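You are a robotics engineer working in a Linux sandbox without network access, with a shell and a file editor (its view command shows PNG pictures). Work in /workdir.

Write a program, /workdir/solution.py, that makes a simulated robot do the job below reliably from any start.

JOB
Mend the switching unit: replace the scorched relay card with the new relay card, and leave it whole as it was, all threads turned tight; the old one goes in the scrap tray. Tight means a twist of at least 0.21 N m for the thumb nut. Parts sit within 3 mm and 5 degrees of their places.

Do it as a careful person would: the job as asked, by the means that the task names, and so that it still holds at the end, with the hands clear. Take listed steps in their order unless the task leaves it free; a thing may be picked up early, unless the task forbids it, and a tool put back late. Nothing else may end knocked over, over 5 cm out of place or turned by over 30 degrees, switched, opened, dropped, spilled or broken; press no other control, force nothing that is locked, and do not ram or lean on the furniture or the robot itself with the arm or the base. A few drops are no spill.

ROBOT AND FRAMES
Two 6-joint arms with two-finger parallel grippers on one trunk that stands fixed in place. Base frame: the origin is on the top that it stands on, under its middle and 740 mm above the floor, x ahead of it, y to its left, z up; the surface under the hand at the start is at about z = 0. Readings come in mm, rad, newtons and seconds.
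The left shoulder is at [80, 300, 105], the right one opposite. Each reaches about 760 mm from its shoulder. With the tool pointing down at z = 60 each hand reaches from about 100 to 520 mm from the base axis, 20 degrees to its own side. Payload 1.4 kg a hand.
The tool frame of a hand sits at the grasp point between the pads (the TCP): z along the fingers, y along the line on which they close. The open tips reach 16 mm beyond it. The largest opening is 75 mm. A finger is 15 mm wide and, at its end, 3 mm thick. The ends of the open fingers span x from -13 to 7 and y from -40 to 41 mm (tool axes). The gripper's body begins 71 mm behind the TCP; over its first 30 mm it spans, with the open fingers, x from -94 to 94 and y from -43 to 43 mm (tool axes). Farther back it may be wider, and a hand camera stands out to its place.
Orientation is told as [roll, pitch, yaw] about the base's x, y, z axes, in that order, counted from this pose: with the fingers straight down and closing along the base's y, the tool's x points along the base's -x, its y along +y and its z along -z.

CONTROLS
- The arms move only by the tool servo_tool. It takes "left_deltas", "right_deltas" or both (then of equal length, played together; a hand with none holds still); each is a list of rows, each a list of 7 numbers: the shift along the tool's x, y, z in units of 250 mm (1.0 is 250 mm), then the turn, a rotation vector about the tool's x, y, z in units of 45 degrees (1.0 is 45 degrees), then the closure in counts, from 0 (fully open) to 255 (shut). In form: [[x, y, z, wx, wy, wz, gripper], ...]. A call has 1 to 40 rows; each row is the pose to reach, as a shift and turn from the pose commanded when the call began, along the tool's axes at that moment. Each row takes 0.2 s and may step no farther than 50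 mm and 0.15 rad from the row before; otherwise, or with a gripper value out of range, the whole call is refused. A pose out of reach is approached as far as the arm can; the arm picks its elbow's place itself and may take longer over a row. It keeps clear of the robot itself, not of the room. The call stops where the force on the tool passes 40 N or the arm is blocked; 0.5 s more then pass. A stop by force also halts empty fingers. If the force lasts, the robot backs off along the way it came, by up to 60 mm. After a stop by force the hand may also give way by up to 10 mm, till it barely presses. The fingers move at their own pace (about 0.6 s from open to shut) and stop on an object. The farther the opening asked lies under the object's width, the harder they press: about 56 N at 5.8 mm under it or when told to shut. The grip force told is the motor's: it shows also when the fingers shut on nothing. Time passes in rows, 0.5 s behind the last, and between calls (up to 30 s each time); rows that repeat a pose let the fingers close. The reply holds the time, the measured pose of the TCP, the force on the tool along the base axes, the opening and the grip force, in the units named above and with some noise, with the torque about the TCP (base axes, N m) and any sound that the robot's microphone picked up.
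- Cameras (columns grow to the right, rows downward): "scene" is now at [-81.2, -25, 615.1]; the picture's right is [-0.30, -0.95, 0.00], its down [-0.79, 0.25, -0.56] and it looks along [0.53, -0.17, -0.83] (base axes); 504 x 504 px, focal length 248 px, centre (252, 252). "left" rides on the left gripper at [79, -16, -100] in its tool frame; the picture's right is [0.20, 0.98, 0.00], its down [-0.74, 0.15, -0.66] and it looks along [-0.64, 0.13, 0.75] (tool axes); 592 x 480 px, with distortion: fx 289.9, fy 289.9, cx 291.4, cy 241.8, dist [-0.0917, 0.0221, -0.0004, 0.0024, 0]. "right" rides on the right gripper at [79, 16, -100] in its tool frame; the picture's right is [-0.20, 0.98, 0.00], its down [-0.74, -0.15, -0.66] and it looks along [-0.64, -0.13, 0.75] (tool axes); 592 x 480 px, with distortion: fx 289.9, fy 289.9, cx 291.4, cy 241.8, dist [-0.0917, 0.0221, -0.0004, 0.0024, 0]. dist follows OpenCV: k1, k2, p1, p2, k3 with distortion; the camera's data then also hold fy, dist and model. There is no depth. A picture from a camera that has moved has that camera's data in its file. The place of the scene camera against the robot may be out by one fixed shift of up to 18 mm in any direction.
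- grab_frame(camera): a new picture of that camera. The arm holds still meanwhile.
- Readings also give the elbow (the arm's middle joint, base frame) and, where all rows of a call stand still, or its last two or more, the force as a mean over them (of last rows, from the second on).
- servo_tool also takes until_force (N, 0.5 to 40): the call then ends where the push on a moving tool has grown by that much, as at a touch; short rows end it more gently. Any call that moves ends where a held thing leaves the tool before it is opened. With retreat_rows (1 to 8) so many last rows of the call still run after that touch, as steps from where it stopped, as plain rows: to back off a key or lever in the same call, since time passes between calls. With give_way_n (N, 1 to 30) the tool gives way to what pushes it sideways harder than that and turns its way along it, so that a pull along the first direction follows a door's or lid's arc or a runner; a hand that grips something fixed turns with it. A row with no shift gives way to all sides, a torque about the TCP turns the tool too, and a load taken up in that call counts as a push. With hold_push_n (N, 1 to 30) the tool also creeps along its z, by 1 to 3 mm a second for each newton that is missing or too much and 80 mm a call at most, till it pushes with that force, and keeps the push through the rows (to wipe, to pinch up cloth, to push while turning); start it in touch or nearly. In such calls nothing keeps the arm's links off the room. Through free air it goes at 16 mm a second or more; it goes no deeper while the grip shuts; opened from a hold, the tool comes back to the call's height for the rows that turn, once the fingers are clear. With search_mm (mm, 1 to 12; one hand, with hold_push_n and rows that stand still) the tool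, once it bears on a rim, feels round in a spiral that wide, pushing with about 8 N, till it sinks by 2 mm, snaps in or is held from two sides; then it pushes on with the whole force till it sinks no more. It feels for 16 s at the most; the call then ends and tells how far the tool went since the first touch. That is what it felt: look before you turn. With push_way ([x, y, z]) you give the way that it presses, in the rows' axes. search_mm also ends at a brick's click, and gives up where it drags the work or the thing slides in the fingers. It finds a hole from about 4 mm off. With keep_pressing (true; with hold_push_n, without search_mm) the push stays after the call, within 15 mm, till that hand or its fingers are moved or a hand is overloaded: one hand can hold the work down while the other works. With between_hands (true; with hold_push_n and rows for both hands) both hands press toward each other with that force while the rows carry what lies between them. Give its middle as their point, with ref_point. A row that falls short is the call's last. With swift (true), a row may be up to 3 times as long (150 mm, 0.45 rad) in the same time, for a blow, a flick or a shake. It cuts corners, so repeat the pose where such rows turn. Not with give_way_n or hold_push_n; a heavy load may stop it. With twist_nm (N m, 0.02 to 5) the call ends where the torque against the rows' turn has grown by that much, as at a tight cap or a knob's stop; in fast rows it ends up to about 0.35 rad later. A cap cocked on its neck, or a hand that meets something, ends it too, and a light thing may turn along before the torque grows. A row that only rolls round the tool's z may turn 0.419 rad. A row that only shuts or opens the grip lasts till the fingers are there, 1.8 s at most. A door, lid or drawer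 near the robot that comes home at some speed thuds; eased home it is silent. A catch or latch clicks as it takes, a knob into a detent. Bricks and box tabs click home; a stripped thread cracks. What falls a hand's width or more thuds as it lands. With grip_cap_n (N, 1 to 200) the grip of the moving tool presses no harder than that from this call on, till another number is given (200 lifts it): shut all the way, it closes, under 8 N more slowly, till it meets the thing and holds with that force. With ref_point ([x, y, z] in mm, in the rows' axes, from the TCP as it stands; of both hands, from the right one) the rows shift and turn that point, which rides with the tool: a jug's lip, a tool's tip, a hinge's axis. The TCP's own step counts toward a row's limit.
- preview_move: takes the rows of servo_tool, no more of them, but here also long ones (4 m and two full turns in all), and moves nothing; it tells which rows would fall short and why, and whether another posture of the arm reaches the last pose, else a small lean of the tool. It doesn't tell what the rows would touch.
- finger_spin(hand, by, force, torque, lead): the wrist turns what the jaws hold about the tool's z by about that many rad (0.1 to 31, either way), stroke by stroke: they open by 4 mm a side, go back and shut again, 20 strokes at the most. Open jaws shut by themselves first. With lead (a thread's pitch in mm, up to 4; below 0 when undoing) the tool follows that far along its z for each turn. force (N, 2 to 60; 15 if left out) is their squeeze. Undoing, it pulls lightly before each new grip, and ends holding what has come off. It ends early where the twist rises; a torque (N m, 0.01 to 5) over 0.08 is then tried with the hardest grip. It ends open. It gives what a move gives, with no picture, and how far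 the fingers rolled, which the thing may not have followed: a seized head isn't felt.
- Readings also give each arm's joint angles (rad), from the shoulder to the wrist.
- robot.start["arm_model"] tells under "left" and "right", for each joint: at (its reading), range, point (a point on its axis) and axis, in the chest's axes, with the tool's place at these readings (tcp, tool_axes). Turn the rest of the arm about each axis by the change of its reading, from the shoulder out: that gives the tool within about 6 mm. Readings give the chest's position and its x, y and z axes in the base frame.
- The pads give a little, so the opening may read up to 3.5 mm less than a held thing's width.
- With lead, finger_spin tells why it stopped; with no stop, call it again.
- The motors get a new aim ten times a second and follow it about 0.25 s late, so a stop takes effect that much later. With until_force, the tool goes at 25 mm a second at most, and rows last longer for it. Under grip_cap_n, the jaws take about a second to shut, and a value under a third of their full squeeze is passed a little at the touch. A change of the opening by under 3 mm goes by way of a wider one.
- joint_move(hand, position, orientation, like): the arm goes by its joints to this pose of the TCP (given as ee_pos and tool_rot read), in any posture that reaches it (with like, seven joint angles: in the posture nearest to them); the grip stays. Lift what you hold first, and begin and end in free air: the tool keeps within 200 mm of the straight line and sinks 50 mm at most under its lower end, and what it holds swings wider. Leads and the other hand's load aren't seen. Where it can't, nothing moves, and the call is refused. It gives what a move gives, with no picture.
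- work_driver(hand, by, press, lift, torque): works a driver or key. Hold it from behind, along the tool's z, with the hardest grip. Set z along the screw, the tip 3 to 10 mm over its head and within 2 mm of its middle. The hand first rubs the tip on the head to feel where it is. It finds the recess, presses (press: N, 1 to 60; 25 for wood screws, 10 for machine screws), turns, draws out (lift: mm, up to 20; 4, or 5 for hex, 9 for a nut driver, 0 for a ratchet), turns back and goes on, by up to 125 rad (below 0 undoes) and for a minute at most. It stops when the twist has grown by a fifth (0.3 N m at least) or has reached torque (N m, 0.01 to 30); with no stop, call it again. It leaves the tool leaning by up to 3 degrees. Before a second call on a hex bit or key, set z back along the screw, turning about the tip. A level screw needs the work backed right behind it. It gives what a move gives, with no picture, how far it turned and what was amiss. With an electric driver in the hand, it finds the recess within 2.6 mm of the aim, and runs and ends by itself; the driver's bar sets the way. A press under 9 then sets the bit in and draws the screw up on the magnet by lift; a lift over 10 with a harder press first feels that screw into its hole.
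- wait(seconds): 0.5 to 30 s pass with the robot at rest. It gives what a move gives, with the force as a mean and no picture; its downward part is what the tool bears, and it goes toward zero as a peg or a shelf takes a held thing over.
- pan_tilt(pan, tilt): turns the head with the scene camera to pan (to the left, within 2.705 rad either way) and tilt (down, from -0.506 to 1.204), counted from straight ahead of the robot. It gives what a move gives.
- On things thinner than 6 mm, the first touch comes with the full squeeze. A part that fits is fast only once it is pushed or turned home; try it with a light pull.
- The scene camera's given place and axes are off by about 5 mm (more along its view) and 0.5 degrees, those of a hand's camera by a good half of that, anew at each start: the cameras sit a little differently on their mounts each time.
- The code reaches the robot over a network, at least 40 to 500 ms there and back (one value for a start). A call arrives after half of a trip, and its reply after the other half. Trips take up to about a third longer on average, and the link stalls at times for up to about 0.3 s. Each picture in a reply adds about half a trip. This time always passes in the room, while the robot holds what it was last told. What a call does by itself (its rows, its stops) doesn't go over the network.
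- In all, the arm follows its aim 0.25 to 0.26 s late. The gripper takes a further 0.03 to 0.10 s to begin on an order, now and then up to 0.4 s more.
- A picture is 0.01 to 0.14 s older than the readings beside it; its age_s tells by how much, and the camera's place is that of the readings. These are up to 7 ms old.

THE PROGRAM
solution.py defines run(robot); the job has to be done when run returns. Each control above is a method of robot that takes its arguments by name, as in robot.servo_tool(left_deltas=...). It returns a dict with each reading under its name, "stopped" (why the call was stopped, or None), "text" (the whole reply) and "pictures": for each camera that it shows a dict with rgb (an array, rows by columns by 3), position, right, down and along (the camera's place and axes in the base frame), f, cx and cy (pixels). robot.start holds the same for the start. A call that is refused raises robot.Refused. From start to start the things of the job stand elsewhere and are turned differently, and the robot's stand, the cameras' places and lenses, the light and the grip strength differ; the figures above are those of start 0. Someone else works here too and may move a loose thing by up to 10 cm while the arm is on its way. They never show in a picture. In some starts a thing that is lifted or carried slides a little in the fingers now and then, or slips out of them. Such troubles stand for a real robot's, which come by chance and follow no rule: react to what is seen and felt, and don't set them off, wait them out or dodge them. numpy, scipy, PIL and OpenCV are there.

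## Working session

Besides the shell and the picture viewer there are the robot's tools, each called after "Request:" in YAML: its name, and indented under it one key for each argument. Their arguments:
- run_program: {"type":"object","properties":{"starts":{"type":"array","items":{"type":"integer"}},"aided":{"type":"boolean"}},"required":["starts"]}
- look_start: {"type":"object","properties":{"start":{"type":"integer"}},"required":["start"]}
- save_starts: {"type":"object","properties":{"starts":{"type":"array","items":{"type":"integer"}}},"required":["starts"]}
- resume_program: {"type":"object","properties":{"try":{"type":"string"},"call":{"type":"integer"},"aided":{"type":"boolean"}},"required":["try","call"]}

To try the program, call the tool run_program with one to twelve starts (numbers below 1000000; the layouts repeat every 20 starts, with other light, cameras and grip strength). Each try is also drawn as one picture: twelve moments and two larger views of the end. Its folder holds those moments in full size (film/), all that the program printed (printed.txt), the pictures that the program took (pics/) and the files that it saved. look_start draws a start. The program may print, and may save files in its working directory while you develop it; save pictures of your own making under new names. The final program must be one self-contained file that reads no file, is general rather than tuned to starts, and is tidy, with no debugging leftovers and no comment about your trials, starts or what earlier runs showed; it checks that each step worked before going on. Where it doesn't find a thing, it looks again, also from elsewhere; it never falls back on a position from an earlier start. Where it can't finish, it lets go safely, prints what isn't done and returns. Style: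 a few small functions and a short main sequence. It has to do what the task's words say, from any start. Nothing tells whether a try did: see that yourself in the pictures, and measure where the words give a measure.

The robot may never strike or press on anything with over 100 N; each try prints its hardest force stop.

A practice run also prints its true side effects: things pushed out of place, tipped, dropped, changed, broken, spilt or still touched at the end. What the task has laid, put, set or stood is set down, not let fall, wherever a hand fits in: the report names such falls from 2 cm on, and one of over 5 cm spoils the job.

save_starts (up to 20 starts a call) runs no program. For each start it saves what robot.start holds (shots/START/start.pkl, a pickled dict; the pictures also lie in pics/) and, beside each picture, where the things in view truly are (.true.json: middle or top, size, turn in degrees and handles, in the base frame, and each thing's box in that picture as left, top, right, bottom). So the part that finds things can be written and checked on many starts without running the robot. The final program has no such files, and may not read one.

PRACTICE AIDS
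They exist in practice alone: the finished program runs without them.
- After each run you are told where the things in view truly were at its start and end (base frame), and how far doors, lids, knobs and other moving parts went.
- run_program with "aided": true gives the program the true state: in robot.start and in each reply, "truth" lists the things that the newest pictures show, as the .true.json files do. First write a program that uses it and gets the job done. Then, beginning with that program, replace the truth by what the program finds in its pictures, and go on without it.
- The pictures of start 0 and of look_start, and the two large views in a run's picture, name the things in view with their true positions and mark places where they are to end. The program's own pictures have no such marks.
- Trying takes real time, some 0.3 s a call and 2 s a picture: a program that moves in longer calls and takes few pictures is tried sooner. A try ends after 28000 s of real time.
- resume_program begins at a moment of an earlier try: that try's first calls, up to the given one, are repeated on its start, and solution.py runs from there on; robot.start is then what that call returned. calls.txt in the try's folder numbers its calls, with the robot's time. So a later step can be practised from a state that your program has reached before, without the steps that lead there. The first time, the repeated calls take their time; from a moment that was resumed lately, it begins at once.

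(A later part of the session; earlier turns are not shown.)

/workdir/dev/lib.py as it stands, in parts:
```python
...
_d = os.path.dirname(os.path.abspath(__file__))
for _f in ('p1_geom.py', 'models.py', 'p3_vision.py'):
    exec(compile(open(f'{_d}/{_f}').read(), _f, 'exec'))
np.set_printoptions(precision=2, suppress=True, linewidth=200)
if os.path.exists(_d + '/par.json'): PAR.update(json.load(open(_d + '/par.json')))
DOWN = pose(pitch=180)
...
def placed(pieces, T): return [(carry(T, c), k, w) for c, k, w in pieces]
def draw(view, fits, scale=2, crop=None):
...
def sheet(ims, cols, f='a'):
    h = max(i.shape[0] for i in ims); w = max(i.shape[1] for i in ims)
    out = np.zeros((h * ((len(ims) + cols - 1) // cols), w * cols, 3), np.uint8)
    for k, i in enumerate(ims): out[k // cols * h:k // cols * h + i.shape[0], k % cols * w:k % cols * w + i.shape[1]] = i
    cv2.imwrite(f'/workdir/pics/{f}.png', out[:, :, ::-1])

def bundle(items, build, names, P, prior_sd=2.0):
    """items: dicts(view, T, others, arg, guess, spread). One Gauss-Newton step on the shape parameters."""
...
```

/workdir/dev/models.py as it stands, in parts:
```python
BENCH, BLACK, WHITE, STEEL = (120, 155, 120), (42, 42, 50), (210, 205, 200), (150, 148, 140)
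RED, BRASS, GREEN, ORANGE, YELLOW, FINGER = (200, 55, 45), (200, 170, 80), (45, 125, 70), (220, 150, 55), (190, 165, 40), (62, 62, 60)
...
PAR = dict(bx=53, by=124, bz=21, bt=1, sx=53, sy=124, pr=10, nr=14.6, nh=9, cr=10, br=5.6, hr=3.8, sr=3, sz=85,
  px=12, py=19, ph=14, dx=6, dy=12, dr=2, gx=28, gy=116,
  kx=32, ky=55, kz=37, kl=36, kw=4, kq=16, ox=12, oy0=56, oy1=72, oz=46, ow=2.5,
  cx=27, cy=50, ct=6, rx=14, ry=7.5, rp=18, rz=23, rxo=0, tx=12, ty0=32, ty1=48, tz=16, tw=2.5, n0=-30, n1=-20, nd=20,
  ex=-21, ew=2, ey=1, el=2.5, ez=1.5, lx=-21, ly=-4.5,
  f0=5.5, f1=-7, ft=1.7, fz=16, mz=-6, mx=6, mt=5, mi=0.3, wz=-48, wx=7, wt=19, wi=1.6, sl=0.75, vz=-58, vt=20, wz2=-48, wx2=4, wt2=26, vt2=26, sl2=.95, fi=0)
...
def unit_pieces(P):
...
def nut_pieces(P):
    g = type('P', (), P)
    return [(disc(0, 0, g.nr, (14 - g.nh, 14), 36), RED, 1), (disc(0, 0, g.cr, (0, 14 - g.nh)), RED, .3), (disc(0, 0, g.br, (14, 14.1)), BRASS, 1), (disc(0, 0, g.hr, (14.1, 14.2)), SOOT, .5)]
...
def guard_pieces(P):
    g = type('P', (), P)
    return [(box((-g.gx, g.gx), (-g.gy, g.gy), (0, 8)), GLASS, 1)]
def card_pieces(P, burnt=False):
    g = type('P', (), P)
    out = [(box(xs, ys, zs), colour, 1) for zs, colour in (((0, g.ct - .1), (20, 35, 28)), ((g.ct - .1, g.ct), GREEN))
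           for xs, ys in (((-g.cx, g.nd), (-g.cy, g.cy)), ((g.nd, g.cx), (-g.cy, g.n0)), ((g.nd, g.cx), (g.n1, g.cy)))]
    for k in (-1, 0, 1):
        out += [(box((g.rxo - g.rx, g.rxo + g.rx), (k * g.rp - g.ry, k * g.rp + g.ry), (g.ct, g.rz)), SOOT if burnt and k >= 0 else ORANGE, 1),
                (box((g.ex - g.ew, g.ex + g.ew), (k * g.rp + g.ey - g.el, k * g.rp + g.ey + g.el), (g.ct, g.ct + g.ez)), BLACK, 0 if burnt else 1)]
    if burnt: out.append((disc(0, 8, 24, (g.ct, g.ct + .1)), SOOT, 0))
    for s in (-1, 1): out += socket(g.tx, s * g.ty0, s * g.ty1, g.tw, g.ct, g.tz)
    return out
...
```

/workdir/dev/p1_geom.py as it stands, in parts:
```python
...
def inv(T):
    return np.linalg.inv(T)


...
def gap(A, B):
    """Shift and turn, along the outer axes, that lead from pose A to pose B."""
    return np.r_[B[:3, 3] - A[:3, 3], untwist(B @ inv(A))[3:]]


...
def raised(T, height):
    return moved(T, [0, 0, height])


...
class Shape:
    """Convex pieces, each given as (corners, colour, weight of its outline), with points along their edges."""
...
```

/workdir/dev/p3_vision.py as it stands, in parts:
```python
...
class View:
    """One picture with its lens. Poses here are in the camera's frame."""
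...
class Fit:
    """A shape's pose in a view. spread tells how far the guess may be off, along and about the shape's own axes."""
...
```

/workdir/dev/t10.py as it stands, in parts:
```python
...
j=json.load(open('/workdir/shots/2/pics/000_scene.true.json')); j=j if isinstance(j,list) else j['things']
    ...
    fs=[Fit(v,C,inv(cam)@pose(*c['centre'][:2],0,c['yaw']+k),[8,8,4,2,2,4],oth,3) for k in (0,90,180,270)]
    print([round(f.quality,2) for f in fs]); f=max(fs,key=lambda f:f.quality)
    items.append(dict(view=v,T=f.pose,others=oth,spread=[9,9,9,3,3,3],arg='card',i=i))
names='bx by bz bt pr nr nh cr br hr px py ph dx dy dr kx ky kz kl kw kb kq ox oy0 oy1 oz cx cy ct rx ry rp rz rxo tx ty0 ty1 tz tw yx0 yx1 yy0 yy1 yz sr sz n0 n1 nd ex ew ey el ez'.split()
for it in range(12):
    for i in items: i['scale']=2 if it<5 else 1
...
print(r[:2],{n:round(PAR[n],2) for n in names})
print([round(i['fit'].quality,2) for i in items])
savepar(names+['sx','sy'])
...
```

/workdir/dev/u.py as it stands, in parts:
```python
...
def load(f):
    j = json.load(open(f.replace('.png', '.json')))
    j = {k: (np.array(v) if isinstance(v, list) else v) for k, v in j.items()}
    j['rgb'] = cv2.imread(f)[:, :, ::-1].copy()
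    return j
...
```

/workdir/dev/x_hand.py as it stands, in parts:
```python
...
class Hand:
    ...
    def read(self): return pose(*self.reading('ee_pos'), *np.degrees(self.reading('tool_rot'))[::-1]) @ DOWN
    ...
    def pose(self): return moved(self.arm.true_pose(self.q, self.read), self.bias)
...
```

View /workdir/pics/a.png

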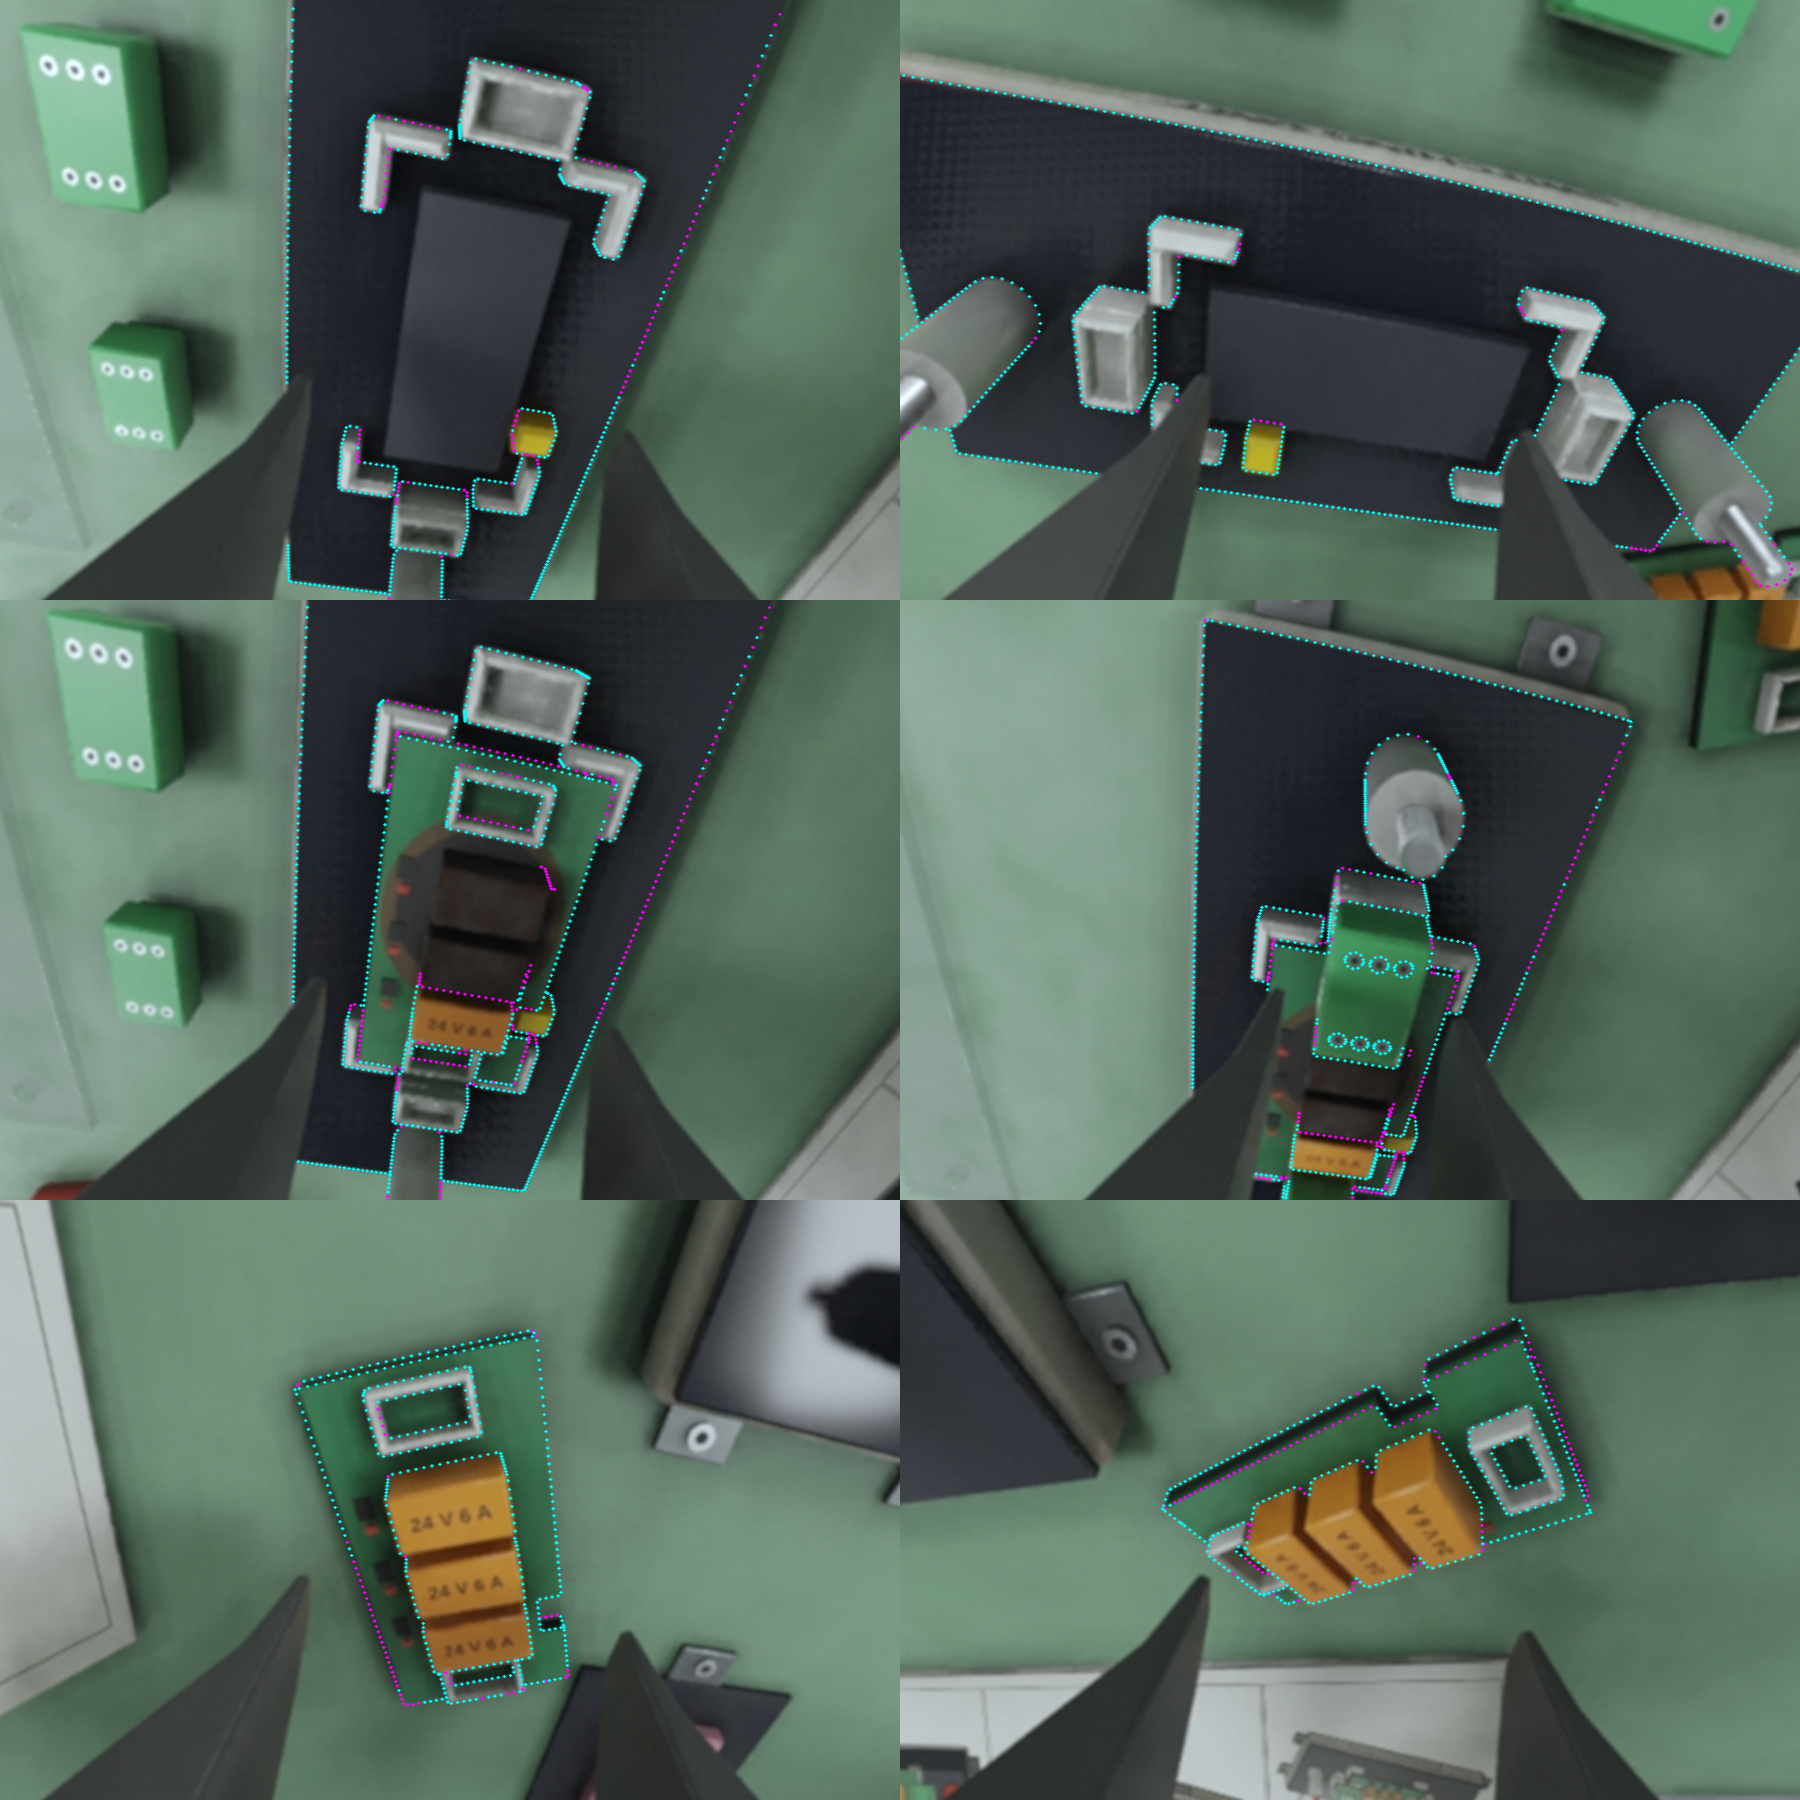

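```bash
cd /workdir/dev; cat > v3.py <<'E'
from lib import *
ims=[]
for s in range(20):
    st=pickle.load(open(f'/workdir/shots/{s}/start.pkl','rb'))
    T={}
    for c in ('scene','left','right'):
        for t in json.load(open(f'/workdir/shots/{s}/pics/000_{c}.true.json'))['things']:
            if 'centre' in t: T[t['name']]=t
    print(s,*[(k[:5],T[k]['centre'],T[k]['yaw'],T[k]['tilt']) for k in ('clear guard','relay card','scrap tray','leaflet') if k in T], T['leaflet']['size'], st['pictures']['scene']['position'])
    if s in (0,3,5,7,9,18): ims.append(draw(View(st['pictures']['scene']),[],1.25))
sheet(ims,3)
E
python3 v3.py; grep -E "pull|down" ../runs/007_start2/printed.txt | cut -c1-170 | head -30
```

```text
0 ('clear', [238.0, -92.0, 68.0], -90.0, 0) ('relay', [286.0, 124.0, 18.0], 172.0, 8) ('scrap', [285.0, -374.0, 15.0], -117.0, 0) ('leafl', [494.0, -28.0, 133.0], -83.0, 0) [420.0, 193.0, 265.0] [-81.2 -25.  615.1]
1 ('clear', [338.0, 8.0, 68.0], -90.0, 0) ('relay', [403.0, 280.0, 17.0], -56.0, 7) ('scrap', [200.0, -209.0, 15.0], -98.0, 0) ('leafl', [577.0, -123.0, 133.0], -97.0, 0) [420.0, 193.0, 265.0] [-84.8   5.3 608.1]
2 ('clear', [338.0, 58.0, 68.0], -90.0, 0) ('relay', [426.0, 234.0, 11.0], 112.0, 0) ('scrap', [223.0, -201.0, 15.0], -72.0, 0) ('leafl', [618.0, 71.0, 133.0], -89.0, 0) [420.0, 193.0, 265.0] [-87.8  -7.5 605.7]
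3 ('clear', [338.0, 58.0, 68.0], -90.0, 0) ('relay', [271.0, 212.0, 13.0], 8.0, 4) ('scrap', [247.0, -194.0, 15.0], -95.0, 0) ('leafl', [568.0, 3.0, 133.0], -75.0, 0) [420.0, 193.0, 265.0] [-79.9   1.6 612.4]
4 ('clear', [238.0, -92.0, 68.0], -90.0, 0) ('relay', [296.0, 238.0, 13.0], 103.0, 4) ('scrap', [191.0, -411.0, 15.0], -92.0, 0) ('leafl', [448.0, -72.0, 133.0], -100.0, 0) [420.0, 193.0, 265.0] [-95.4 -14.3 600.8]
5 ('clear', [238.0, -92.0, 68.0], -90.0, 0) ('relay', [145.0, 167.0, 13.0], 139.0, 2) ('scrap', [269.0, -361.0, 15.0], -115.0, 0) ('leafl', [467.0, 32.0, 133.0], -82.0, 0) [420.0, 193.0, 265.0] [-87.3 -22.5 608.7]
6 ('clear', [338.0, 58.0, 68.0], -90.0, 0) ('relay', [266.0, 337.0, 13.0], 109.0, 2) ('scrap', [357.0, -264.0, 15.0], -96.0, 0) ('leafl', [602.0, 38.0, 133.0], -90.0, 0) [420.0, 193.0, 265.0] [-68.1   3.5 626.2]
7 ('clear', [338.0, 108.0, 68.0], -90.0, 0) ('relay', [299.0, 432.0, 17.0], -144.0, 14) ('scrap', [332.0, -217.0, 15.0], -97.0, 0) ('leafl', [545.0, 100.0, 133.0], -85.0, 0) [420.0, 193.0, 265.0] [-64.5  18.2 633.9]
8 ('clear', [338.0, 108.0, 68.0], -90.0, 0) ('relay', [264.0, 292.0, 13.0], -165.0, 2) ('scrap', [265.0, -210.0, 15.0], -86.0, 0) ('leafl', [572.0, 53.0, 133.0], -94.0, 0) [420.0, 193.0, 265.0] [-74.4   5.2 618.4]
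9 ('clear', [288.0, 8.0, 68.0], -90.0, 0) ('relay', [242.0, 345.0, 14.0], 73.0, 5) ('scrap', [256.0, -299.0, 15.0], -110.0, 0) ('leafl', [503.0, 46.0, 133.0], -97.0, 0) [420.0, 193.0, 265.0] [-80.4   1.  612. ]
10 ('clear', [338.0, 58.0, 68.0], -90.0, 0) ('relay', [414.0, 264.0, 11.0], 44.0, 0) ('scrap', [245.0, -184.0, 15.0], -92.0, 0) ('leafl', [606.0, 74.0, 133.0], -88.0, 0) [420.0, 193.0, 265.0] [-92.9  -0.7 601.4]
11 ('clear', [238.0, -92.0, 68.0], -90.0, 0) ('relay', [206.0, 112.0, 18.0], -163.0, 10) ('scrap', [309.0, -384.0, 15.0], -71.0, 0) ('leafl', [476.0, -29.0, 133.0], -75.0, 0) [420.0, 193.0, 265.0] [-94.4 -20.7 602.7]
12 ('clear', [338.0, -42.0, 68.0], -90.0, 0) ('relay', [330.0, 309.0, 17.0], 151.0, 7) ('scrap', [259.0, -326.0, 15.0], -73.0, 0) ('leafl', [574.0, -87.0, 133.0], -87.0, 0) [420.0, 193.0, 265.0] [-90.4  -4.1 603.4]
13 ('clear', [338.0, 8.0, 68.0], -90.0, 0) ('relay', [277.0, 339.0, 17.0], 153.0, 7) ('scrap', [404.0, -255.0, 15.0], -83.0, 0) ('leafl', [610.0, -33.0, 133.0], -96.0, 0) [420.0, 193.0, 265.0] [-78.1   8.2 614.6]
14 ('clear', [288.0, 58.0, 68.0], -90.0, 0) ('relay', [350.0, 271.0, 17.0], -9.0, 7) ('scrap', [220.0, -243.0, 15.0], -95.0, 0) ('leafl', [509.0, -3.0, 133.0], -89.0, 0) [420.0, 193.0, 265.0] [-77.   -4.6 615.6]
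15 ('clear', [338.0, 58.0, 68.0], -90.0, 0) ('relay', [392.0, 357.0, 18.0], -166.0, 7) ('scrap', [211.0, -208.0, 15.0], -93.0, 0) ('leafl', [571.0, 67.0, 133.0], -73.0, 0) [420.0, 193.0, 265.0] [-80.8   4.2 611.6]
16 ('clear', [338.0, 8.0, 68.0], -90.0, 0) ('relay', [363.0, 220.0, 20.0], 97.0, 10) ('scrap', [276.0, -307.0, 15.0], -94.0, 0) ('leafl', [591.0, -100.0, 133.0], -81.0, 0) [420.0, 193.0, 265.0] [-79.3  -9.8 613.6]
17 ('clear', [338.0, -42.0, 68.0], -90.0, 0) ('relay', [420.0, 272.0, 11.0], 95.0, 0) ('scrap', [292.0, -310.0, 15.0], -85.0, 0) ('leafl', [596.0, -39.0, 133.0], -94.0, 0) [420.0, 193.0, 265.0] [-77.8  -8.5 615. ]
18 ('clear', [288.0, -42.0, 68.0], -90.0, 0) ('relay', [330.0, 134.0, 13.0], -32.0, 2) ('scrap', [300.0, -322.0, 15.0], -84.0, 0) ('leafl', [530.0, -123.0, 133.0], -92.0, 0) [420.0, 193.0, 265.0] [-76.5 -13.4 617. ]
19 ('clear', [288.0, -42.0, 68.0], -90.0, 0) ('relay', [363.0, 238.0, 13.0], -179.0, 2) ('scrap', [389.0, -363.0, 15.0], -94.0, 0) ('leafl', [519.0, -34.0, 133.0], -98.0, 0) [420.0, 193.0, 265.0] [-65.8 -22.7 633.4]
down t 520.7 [159.08  28.61  15.35] [ -0.01   0.04 -90.  ] F [0.3, 0.2, -0.1] M [0.06, 0.01, 0.0] op 55.4 55.9 {'stopped': "stopped in row 8 (left hand): the force on the
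pull t 545.8 [337.78 110.05  64.3 ] [  0.1    0.38 -90.02] F [-3.8, 2.6, -4.9] M [-0.01, -0.05, 0.03] op 23.0 55.4 
pull t 546.7 [339.79 107.9   71.58] [  0.19  -0.02 -90.01] F [-1.4, 1.0, -1.7] M [-0.09, -0.05, 0.01] op 23.0 56.0 {'heard': 'pop'}
pull t 547.6 [338.04 109.49  75.57] [  0.15   0.61 -90.03] F [1.1, -0.7, -1.2] M [-0.03, -0.01, -0.02] op 23.0 55.7 
pull t 548.4 [337.65 110.06  80.03] [  0.13   0.97 -90.04] F [0.3, 0.0, -2.0] M [-0.09, -0.04, -0.02] op 23.0 55.6 
pull t 549.4 [338.06 110.42  85.71] [  0.15   0.79 -89.97] F [-0.6, 0.6, -0.7] M [-0.07, 0.0, 0.04] op 23.0 56.2 
pull t 550.3 [337.48 110.4   89.74] [  0.14   0.97 -90.04] F [-2.1, -0.1, -2.2] M [-0.11, -0.04, 0.03] op 23.0 55.6 
pull t 551.1 [337.29 110.57  95.43] [  0.16   0.79 -90.03] F [0.3, 0.3, -2.7] M [-0.04, -0.02, 0.04] op 23.0 55.8 
down t 560.2 [236.39  98.66  25.4 ] [  0.16  -0.39 -90.06] F [0.6, -0.1, -0.7] M [0.02, -0.01, -0.01] op 23.0 56.2 {'stopped': "stopped in row 11 (left hand): the force o
pull t 575.0 [337.51   6.21  64.27] [  0.03  -0.01 -89.98] F [-4.6, 5.0, -4.8] M [-0.03, -0.05, 0.03] op 23.1 55.5 
pull t 575.8 [337.61   6.27  68.26] [  0.04  -0.02 -89.98] F [-3.2, 3.9, -2.3] M [-0.07, -0.04, 0.0] op 23.1 56.0 {'heard': 'pop'}
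pull t 576.7 [338.22   6.12  74.59] [ -0.04  -0.11 -89.98] F [-2.6, 2.1, -1.5] M [-0.06, 0.02, -0.03] op 23.1 56.1 
pull t 577.5 [338.22   5.77  80.69] [ -0.07  -0.25 -89.98] F [-1.0, 0.3, -1.6] M [-0.05, -0.02, 0.03] op 23.1 56.1 
pull t 578.4 [338.03   6.14  85.42] [ -0.07  -0.25 -89.98] F [-1.1, 1.7, -1.0] M [-0.04, -0.03, 0.04] op 23.1 56.0 
pull t 579.3 [338.63   6.29  90.93] [ -0.06  -0.25 -89.98] F [-1.2, 1.9, -1.8] M [-0.04, -0.04, 0.04] op 23.1 56.3 
pull t 580.2 [337.73   6.66  95.05] [ -0.05  -0.25 -89.98] F [-0.4, 0.0, -1.3] M [-0.03, 0.02, -0.01] op 23.1 55.8 
down t 590.2 [235.47  18.95  32.7 ] [  0.08   0.02 -89.86] F [0.0, 2.0, -0.3] M [0.02, -0.02, 0.01] op 23.1 56.3 {'stopped': "stopped in row 7 (left hand): the force on t
pull t 615.6 [337.83  56.99  42.95] [ -0.02   0.3  -90.01] F [5.1, -5.7, -0.4] M [0.0, 0.16, 0.07] op 53.2 56.6 
pull t 616.5 [337.93  58.08  45.6 ] [ -0.04   0.55 -89.73] F [-0.5, 0.4, -2.1] M [-0.03, -0.02, -0.02] op 53.2 56.1 
pull t 617.4 [337.94  59.24  50.34] [ -0.06   0.74 -89.73] F [-0.7, 0.4, -1.6] M [-0.03, -0.03, 0.04] op 53.2 56.1 
pull t 618.3 [337.36  58.73  54.92] [ -0.04   0.73 -89.79] F [0.5, 0.2, -1.5] M [-0.06, -0.02, -0.01] op 53.2 56.1 
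pull t 619.1 [337.76  58.59  59.44] [ -0.04   0.74 -89.73] F [-0.3, 0.4, -1.6] M [-0.07, -0.03, 0.01] op 53.2 56.0 
down t 633.8 [231.46 370.28  15.42] [0.04 0.1  0.13] F [-0.7, 1.3, 0.7] M [0.01, 0.04, 0.03] op 53.2 56.0 {'stopped': "stopped in row 11 (left hand): the force on the too
```

View /workdir/pics/a.png

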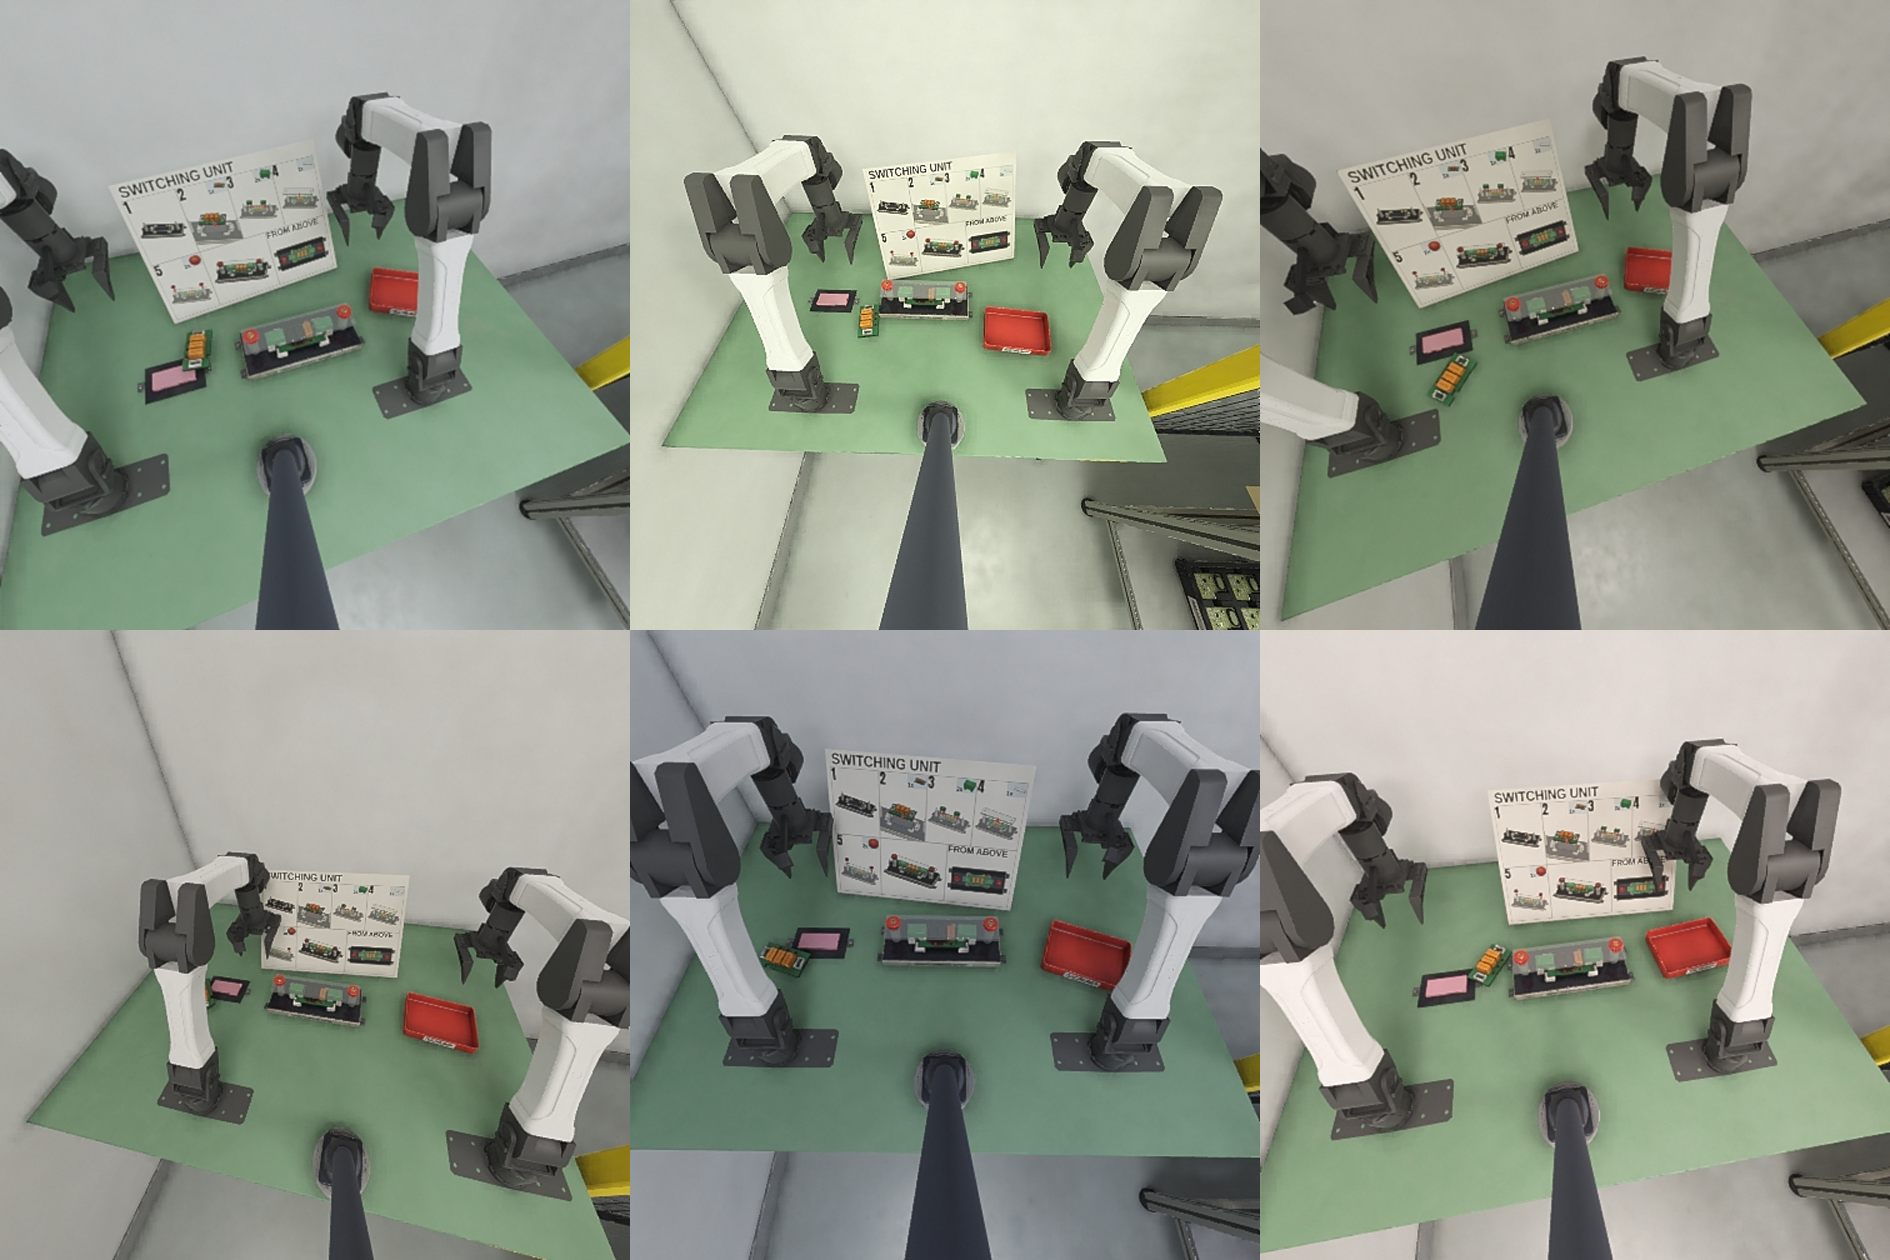

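```bash
cd /workdir/dev; python3 - <<'E'
s=open('models.py').read()
s=s.replace("((0, g.ct - .1), (20, 35, 28)), ((g.ct - .1, g.ct), GREEN)","((0, g.cd), (20, 35, 28)), ((g.cd, g.ct), GREEN)").replace("kb=3.7,","kb=3.7, cd=5,")
open('models.py','w').write(s)
import json; j=json.load(open('par.json')); j.update(ez=1.5,ex=-20.5); json.dump(j,open('par.json','w'))
s=open('t10.py').read().replace("cx cy ct rx","cx cy ct cd rx").replace("range(12)","range(8)").replace("it<5","it<2").replace("round(f.quality,2)","'%.2f'%f.quality").replace("round(i['fit'].quality,2)","'%.2f'%i['fit'].quality")
open('t10.py','w').write(s)
E
export OMP_NUM_THREADS=1 OPENBLAS_NUM_THREADS=1; python3 t10.py > t10.out 2>&1 &
cat > t11.py <<'E'
from lib import *
def things(s):
    T={}
    for c in ('scene','left','right'):
        for t in json.load(open(f'/workdir/shots/{s}/pics/000_{c}.true.json'))['things']:
            if 'centre' in t: T[t['name']]=t
    return T
if __name__=='__main__':
  PAR.update(l0=-96,l1=-20,lw=210,lh=265)
  def leaf(P,a=None): return [(np.array([(x+d,y,z) for x,z in ((P['l0'],0),(P['l1'],P['lh'])) for y in (-P['lw'],P['lw']) for d in (0,2)]),WHITE,1)]
  items=[]
  for s in range(20):
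    st=pickle.load(open(f'/workdir/shots/{s}/start.pkl','rb')); v=View(st['pictures']['scene']); T=things(s)
    U=pose(*T['clear guard']['centre'][:2])
    f=Fit(v,Shape(unit_pieces(PAR)+placed(nut_pieces(PAR),pose(0,98,72))+placed(nut_pieces(PAR),pose(0,-98,72))),inv(v.told)@U,[12,12,12,.4,.4,.4],[(Shape(guard_pieces(PAR),clear=True),inv(v.told)@raised(U,64))],3)
    cam=U@inv(f.pose); print(s,'%.2f'%f.quality,cam[:3,3],gap(v.told,cam))
    G=inv(cam)@pose(*T['leaflet']['centre'][:2],0,T['leaflet']['yaw']+90)
    items.append(dict(view=v,T=G,guess=G,spread=[2,2,2,.3,.3,.5],others=[],minq=0,scale=3))
  for it in range(10): r=bundle(items,leaf,['l0','l1','lw','lh'],PAR,20); print(r[:2],[round(PAR[n],1) for n in ('l0','l1','lw','lh')])
  sheet([draw(i['view'],[i['fit']],2,(50,30,450,330)) for i in items[:4]],2,'b')
E
python3 t11.py; wait; tail -7 t10.out
```

```text
0 0.83 [-89.26 -22.58 612.58] [-8.06  2.42 -2.52 -0.03  0.21 -0.08]
1 0.86 [-91.73  -0.56 609.83] [-6.93 -5.86  1.73 -0.08 -0.05 -0.  ]
2 0.84 [-94.01  -2.51 601.63] [-6.21  4.99 -4.07  0.05  0.23 -0.11]
3 0.83 [-83.67  -9.85 611.48] [ -3.77 -11.45  -0.92  -0.24  -0.06   0.23]
4 0.83 [-101.16   -3.39  597.18] [-5.76 10.91 -3.62  0.06 -0.03 -0.14]
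5 0.84 [-101.17  -26.13  592.48] [-13.87  -3.63 -16.22  -0.08  -0.16   0.08]
6 0.87 [-58.55   8.81 616.44] [ 9.55  5.31 -9.76 -0.01 -0.05 -0.08]
7 0.84 [-68.13  31.15 631.39] [-3.63 12.95 -2.51  0.1   0.15 -0.12]
8 0.80 [-80.21  13.84 614.3 ] [-5.81  8.64 -4.1   0.06  0.2  -0.07]
9 0.85 [-86.68  -3.2  611.61] [-6.28 -4.2  -0.39 -0.19  0.26  0.1 ]
10 0.84 [-83.01  -1.38 592.16] [ 9.89 -0.68 -9.24 -0.15  0.08  0.01]
11 0.83 [-92.69 -29.25 597.9 ] [ 1.71 -8.55 -4.8   0.12 -0.13 -0.19]
12 0.86 [-85.41 -14.32 597.57] [  4.99 -10.22  -5.83   0.11   0.04  -0.17]
13 0.84 [-70.08  14.37 601.41] [  8.02   6.17 -13.19   0.06   0.04  -0.13]
14 0.82 [-81.16 -16.65 615.03] [ -4.16 -12.05  -0.57  -0.07   0.05   0.02]
15 0.85 [-79.96   4.17 604.96] [ 0.84 -0.03 -6.64 -0.24 -0.02  0.09]
16 0.82 [-81.43 -21.92 608.32] [ -2.13 -12.12  -5.28   0.06   0.21  -0.11]
17 0.86 [-64.03  -8.53 608.66] [13.77 -0.03 -6.34  0.06 -0.03 -0.1 ]
18 0.85 [-67.24   1.14 608.  ] [ 9.26 14.54 -9.   -0.02 -0.13  0.12]
19 0.85 [-66.8  -19.5  631.02] [-1.    3.2  -2.38  0.12  0.03 -0.19]
(np.float64(0.4524468952709844), 20) [-93.5, -1.4, 209.3, 259.3]
(np.float64(0.5413713838130189), 20) [-93.5, 16.3, 210.2, 252.5]
(np.float64(0.6410597939081021), 20) [-93.6, 32.8, 211.2, 245.5]
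(np.float64(0.7509900686887059), 20) [-93.6, 42.6, 211.7, 240.7]
(np.float64(0.7752172596798003), 20) [-93.6, 44.8, 211.8, 239.6]
(np.float64(0.7758297589835685), 20) [-93.6, 46.0, 211.8, 239.0]
(np.float64(0.7764119337249485), 20) [-93.6, 46.4, 211.8, 238.8]
(np.float64(0.7767395077181385), 20) [-93.6, 46.7, 211.8, 238.7]
(np.float64(0.7770609526692352), 20) [-93.6, 46.9, 211.8, 238.5]
(np.float64(0.7775675068338199), 20) [-93.6, 46.9, 211.8, 238.5]
['0.14', '0.92', '0.10', '0.69']
['0.14', '0.81', '0.13', '0.58']
['0.12', '0.80', '0.10', '0.56']
['0.14', '0.70', '0.17', '0.46']
['0.11', '0.85', '0.08', '0.61']
(np.float64(0.8288169773689825), 35) {'bx': 52.34, 'by': 122.35, 'bz': 23.82, 'bt': 3.52, 'pr': 9.99, 'nr': 14.32, 'nh': 9.69, 'cr': 10.8, 'br': 5.96, 'hr': 4.25, 'px': 11.55, 'py': 18.49, 'ph': 18.24, 'dx': 6.03, 'dy': 11.99, 'dr': 2.28, 'kx': 32.53, 'ky': 55.43, 'kz': 34.46, 'kl': 36.24, 'kw': 4.4, 'kb': 4.42, 'kq': 14.12, 'ox': 12.28, 'oy0': 57.19, 'oy1': 71.0, 'oz': 43.13, 'cx': 27.24, 'cy': 50.12, 'ct': 7.31, 'cd': 5.93, 'rx': 13.98, 'ry': 7.33, 'rp': 19.11, 'rz': 22.43, 'rxo': 1.99, 'tx': 12.04, 'ty0': 33.22, 'ty1': 47.02, 'tz': 13.26, 'tw': 1.86, 'yx0': 22.04, 'yx1': 33.07, 'yy0': -29.13, 'yy1': -19.05, 'yz': 34.52, 'sr': 4.07, 'sz': 84.58, 'n0': -30.22, 'n1': -17.98, 'nd': 20.18, 'ex': -20.41, 'ew': 2.43, 'ey': 0.42, 'el': 2.93, 'ez': -0.2}
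['0.96', '0.88', '0.81', '0.81', '0.79', '0.98', '0.94', '0.97', '0.95', '0.90', '0.89', '0.88', '0.71', '0.81', '0.90', '0.75', '0.73', '0.75', '0.81', '0.84', '0.69', '0.74', '0.73', '0.76', '0.66', '0.73', '0.85', '0.90', '0.90', '0.80', '0.94', '0.88', '0.84', '0.73', '0.80']
```

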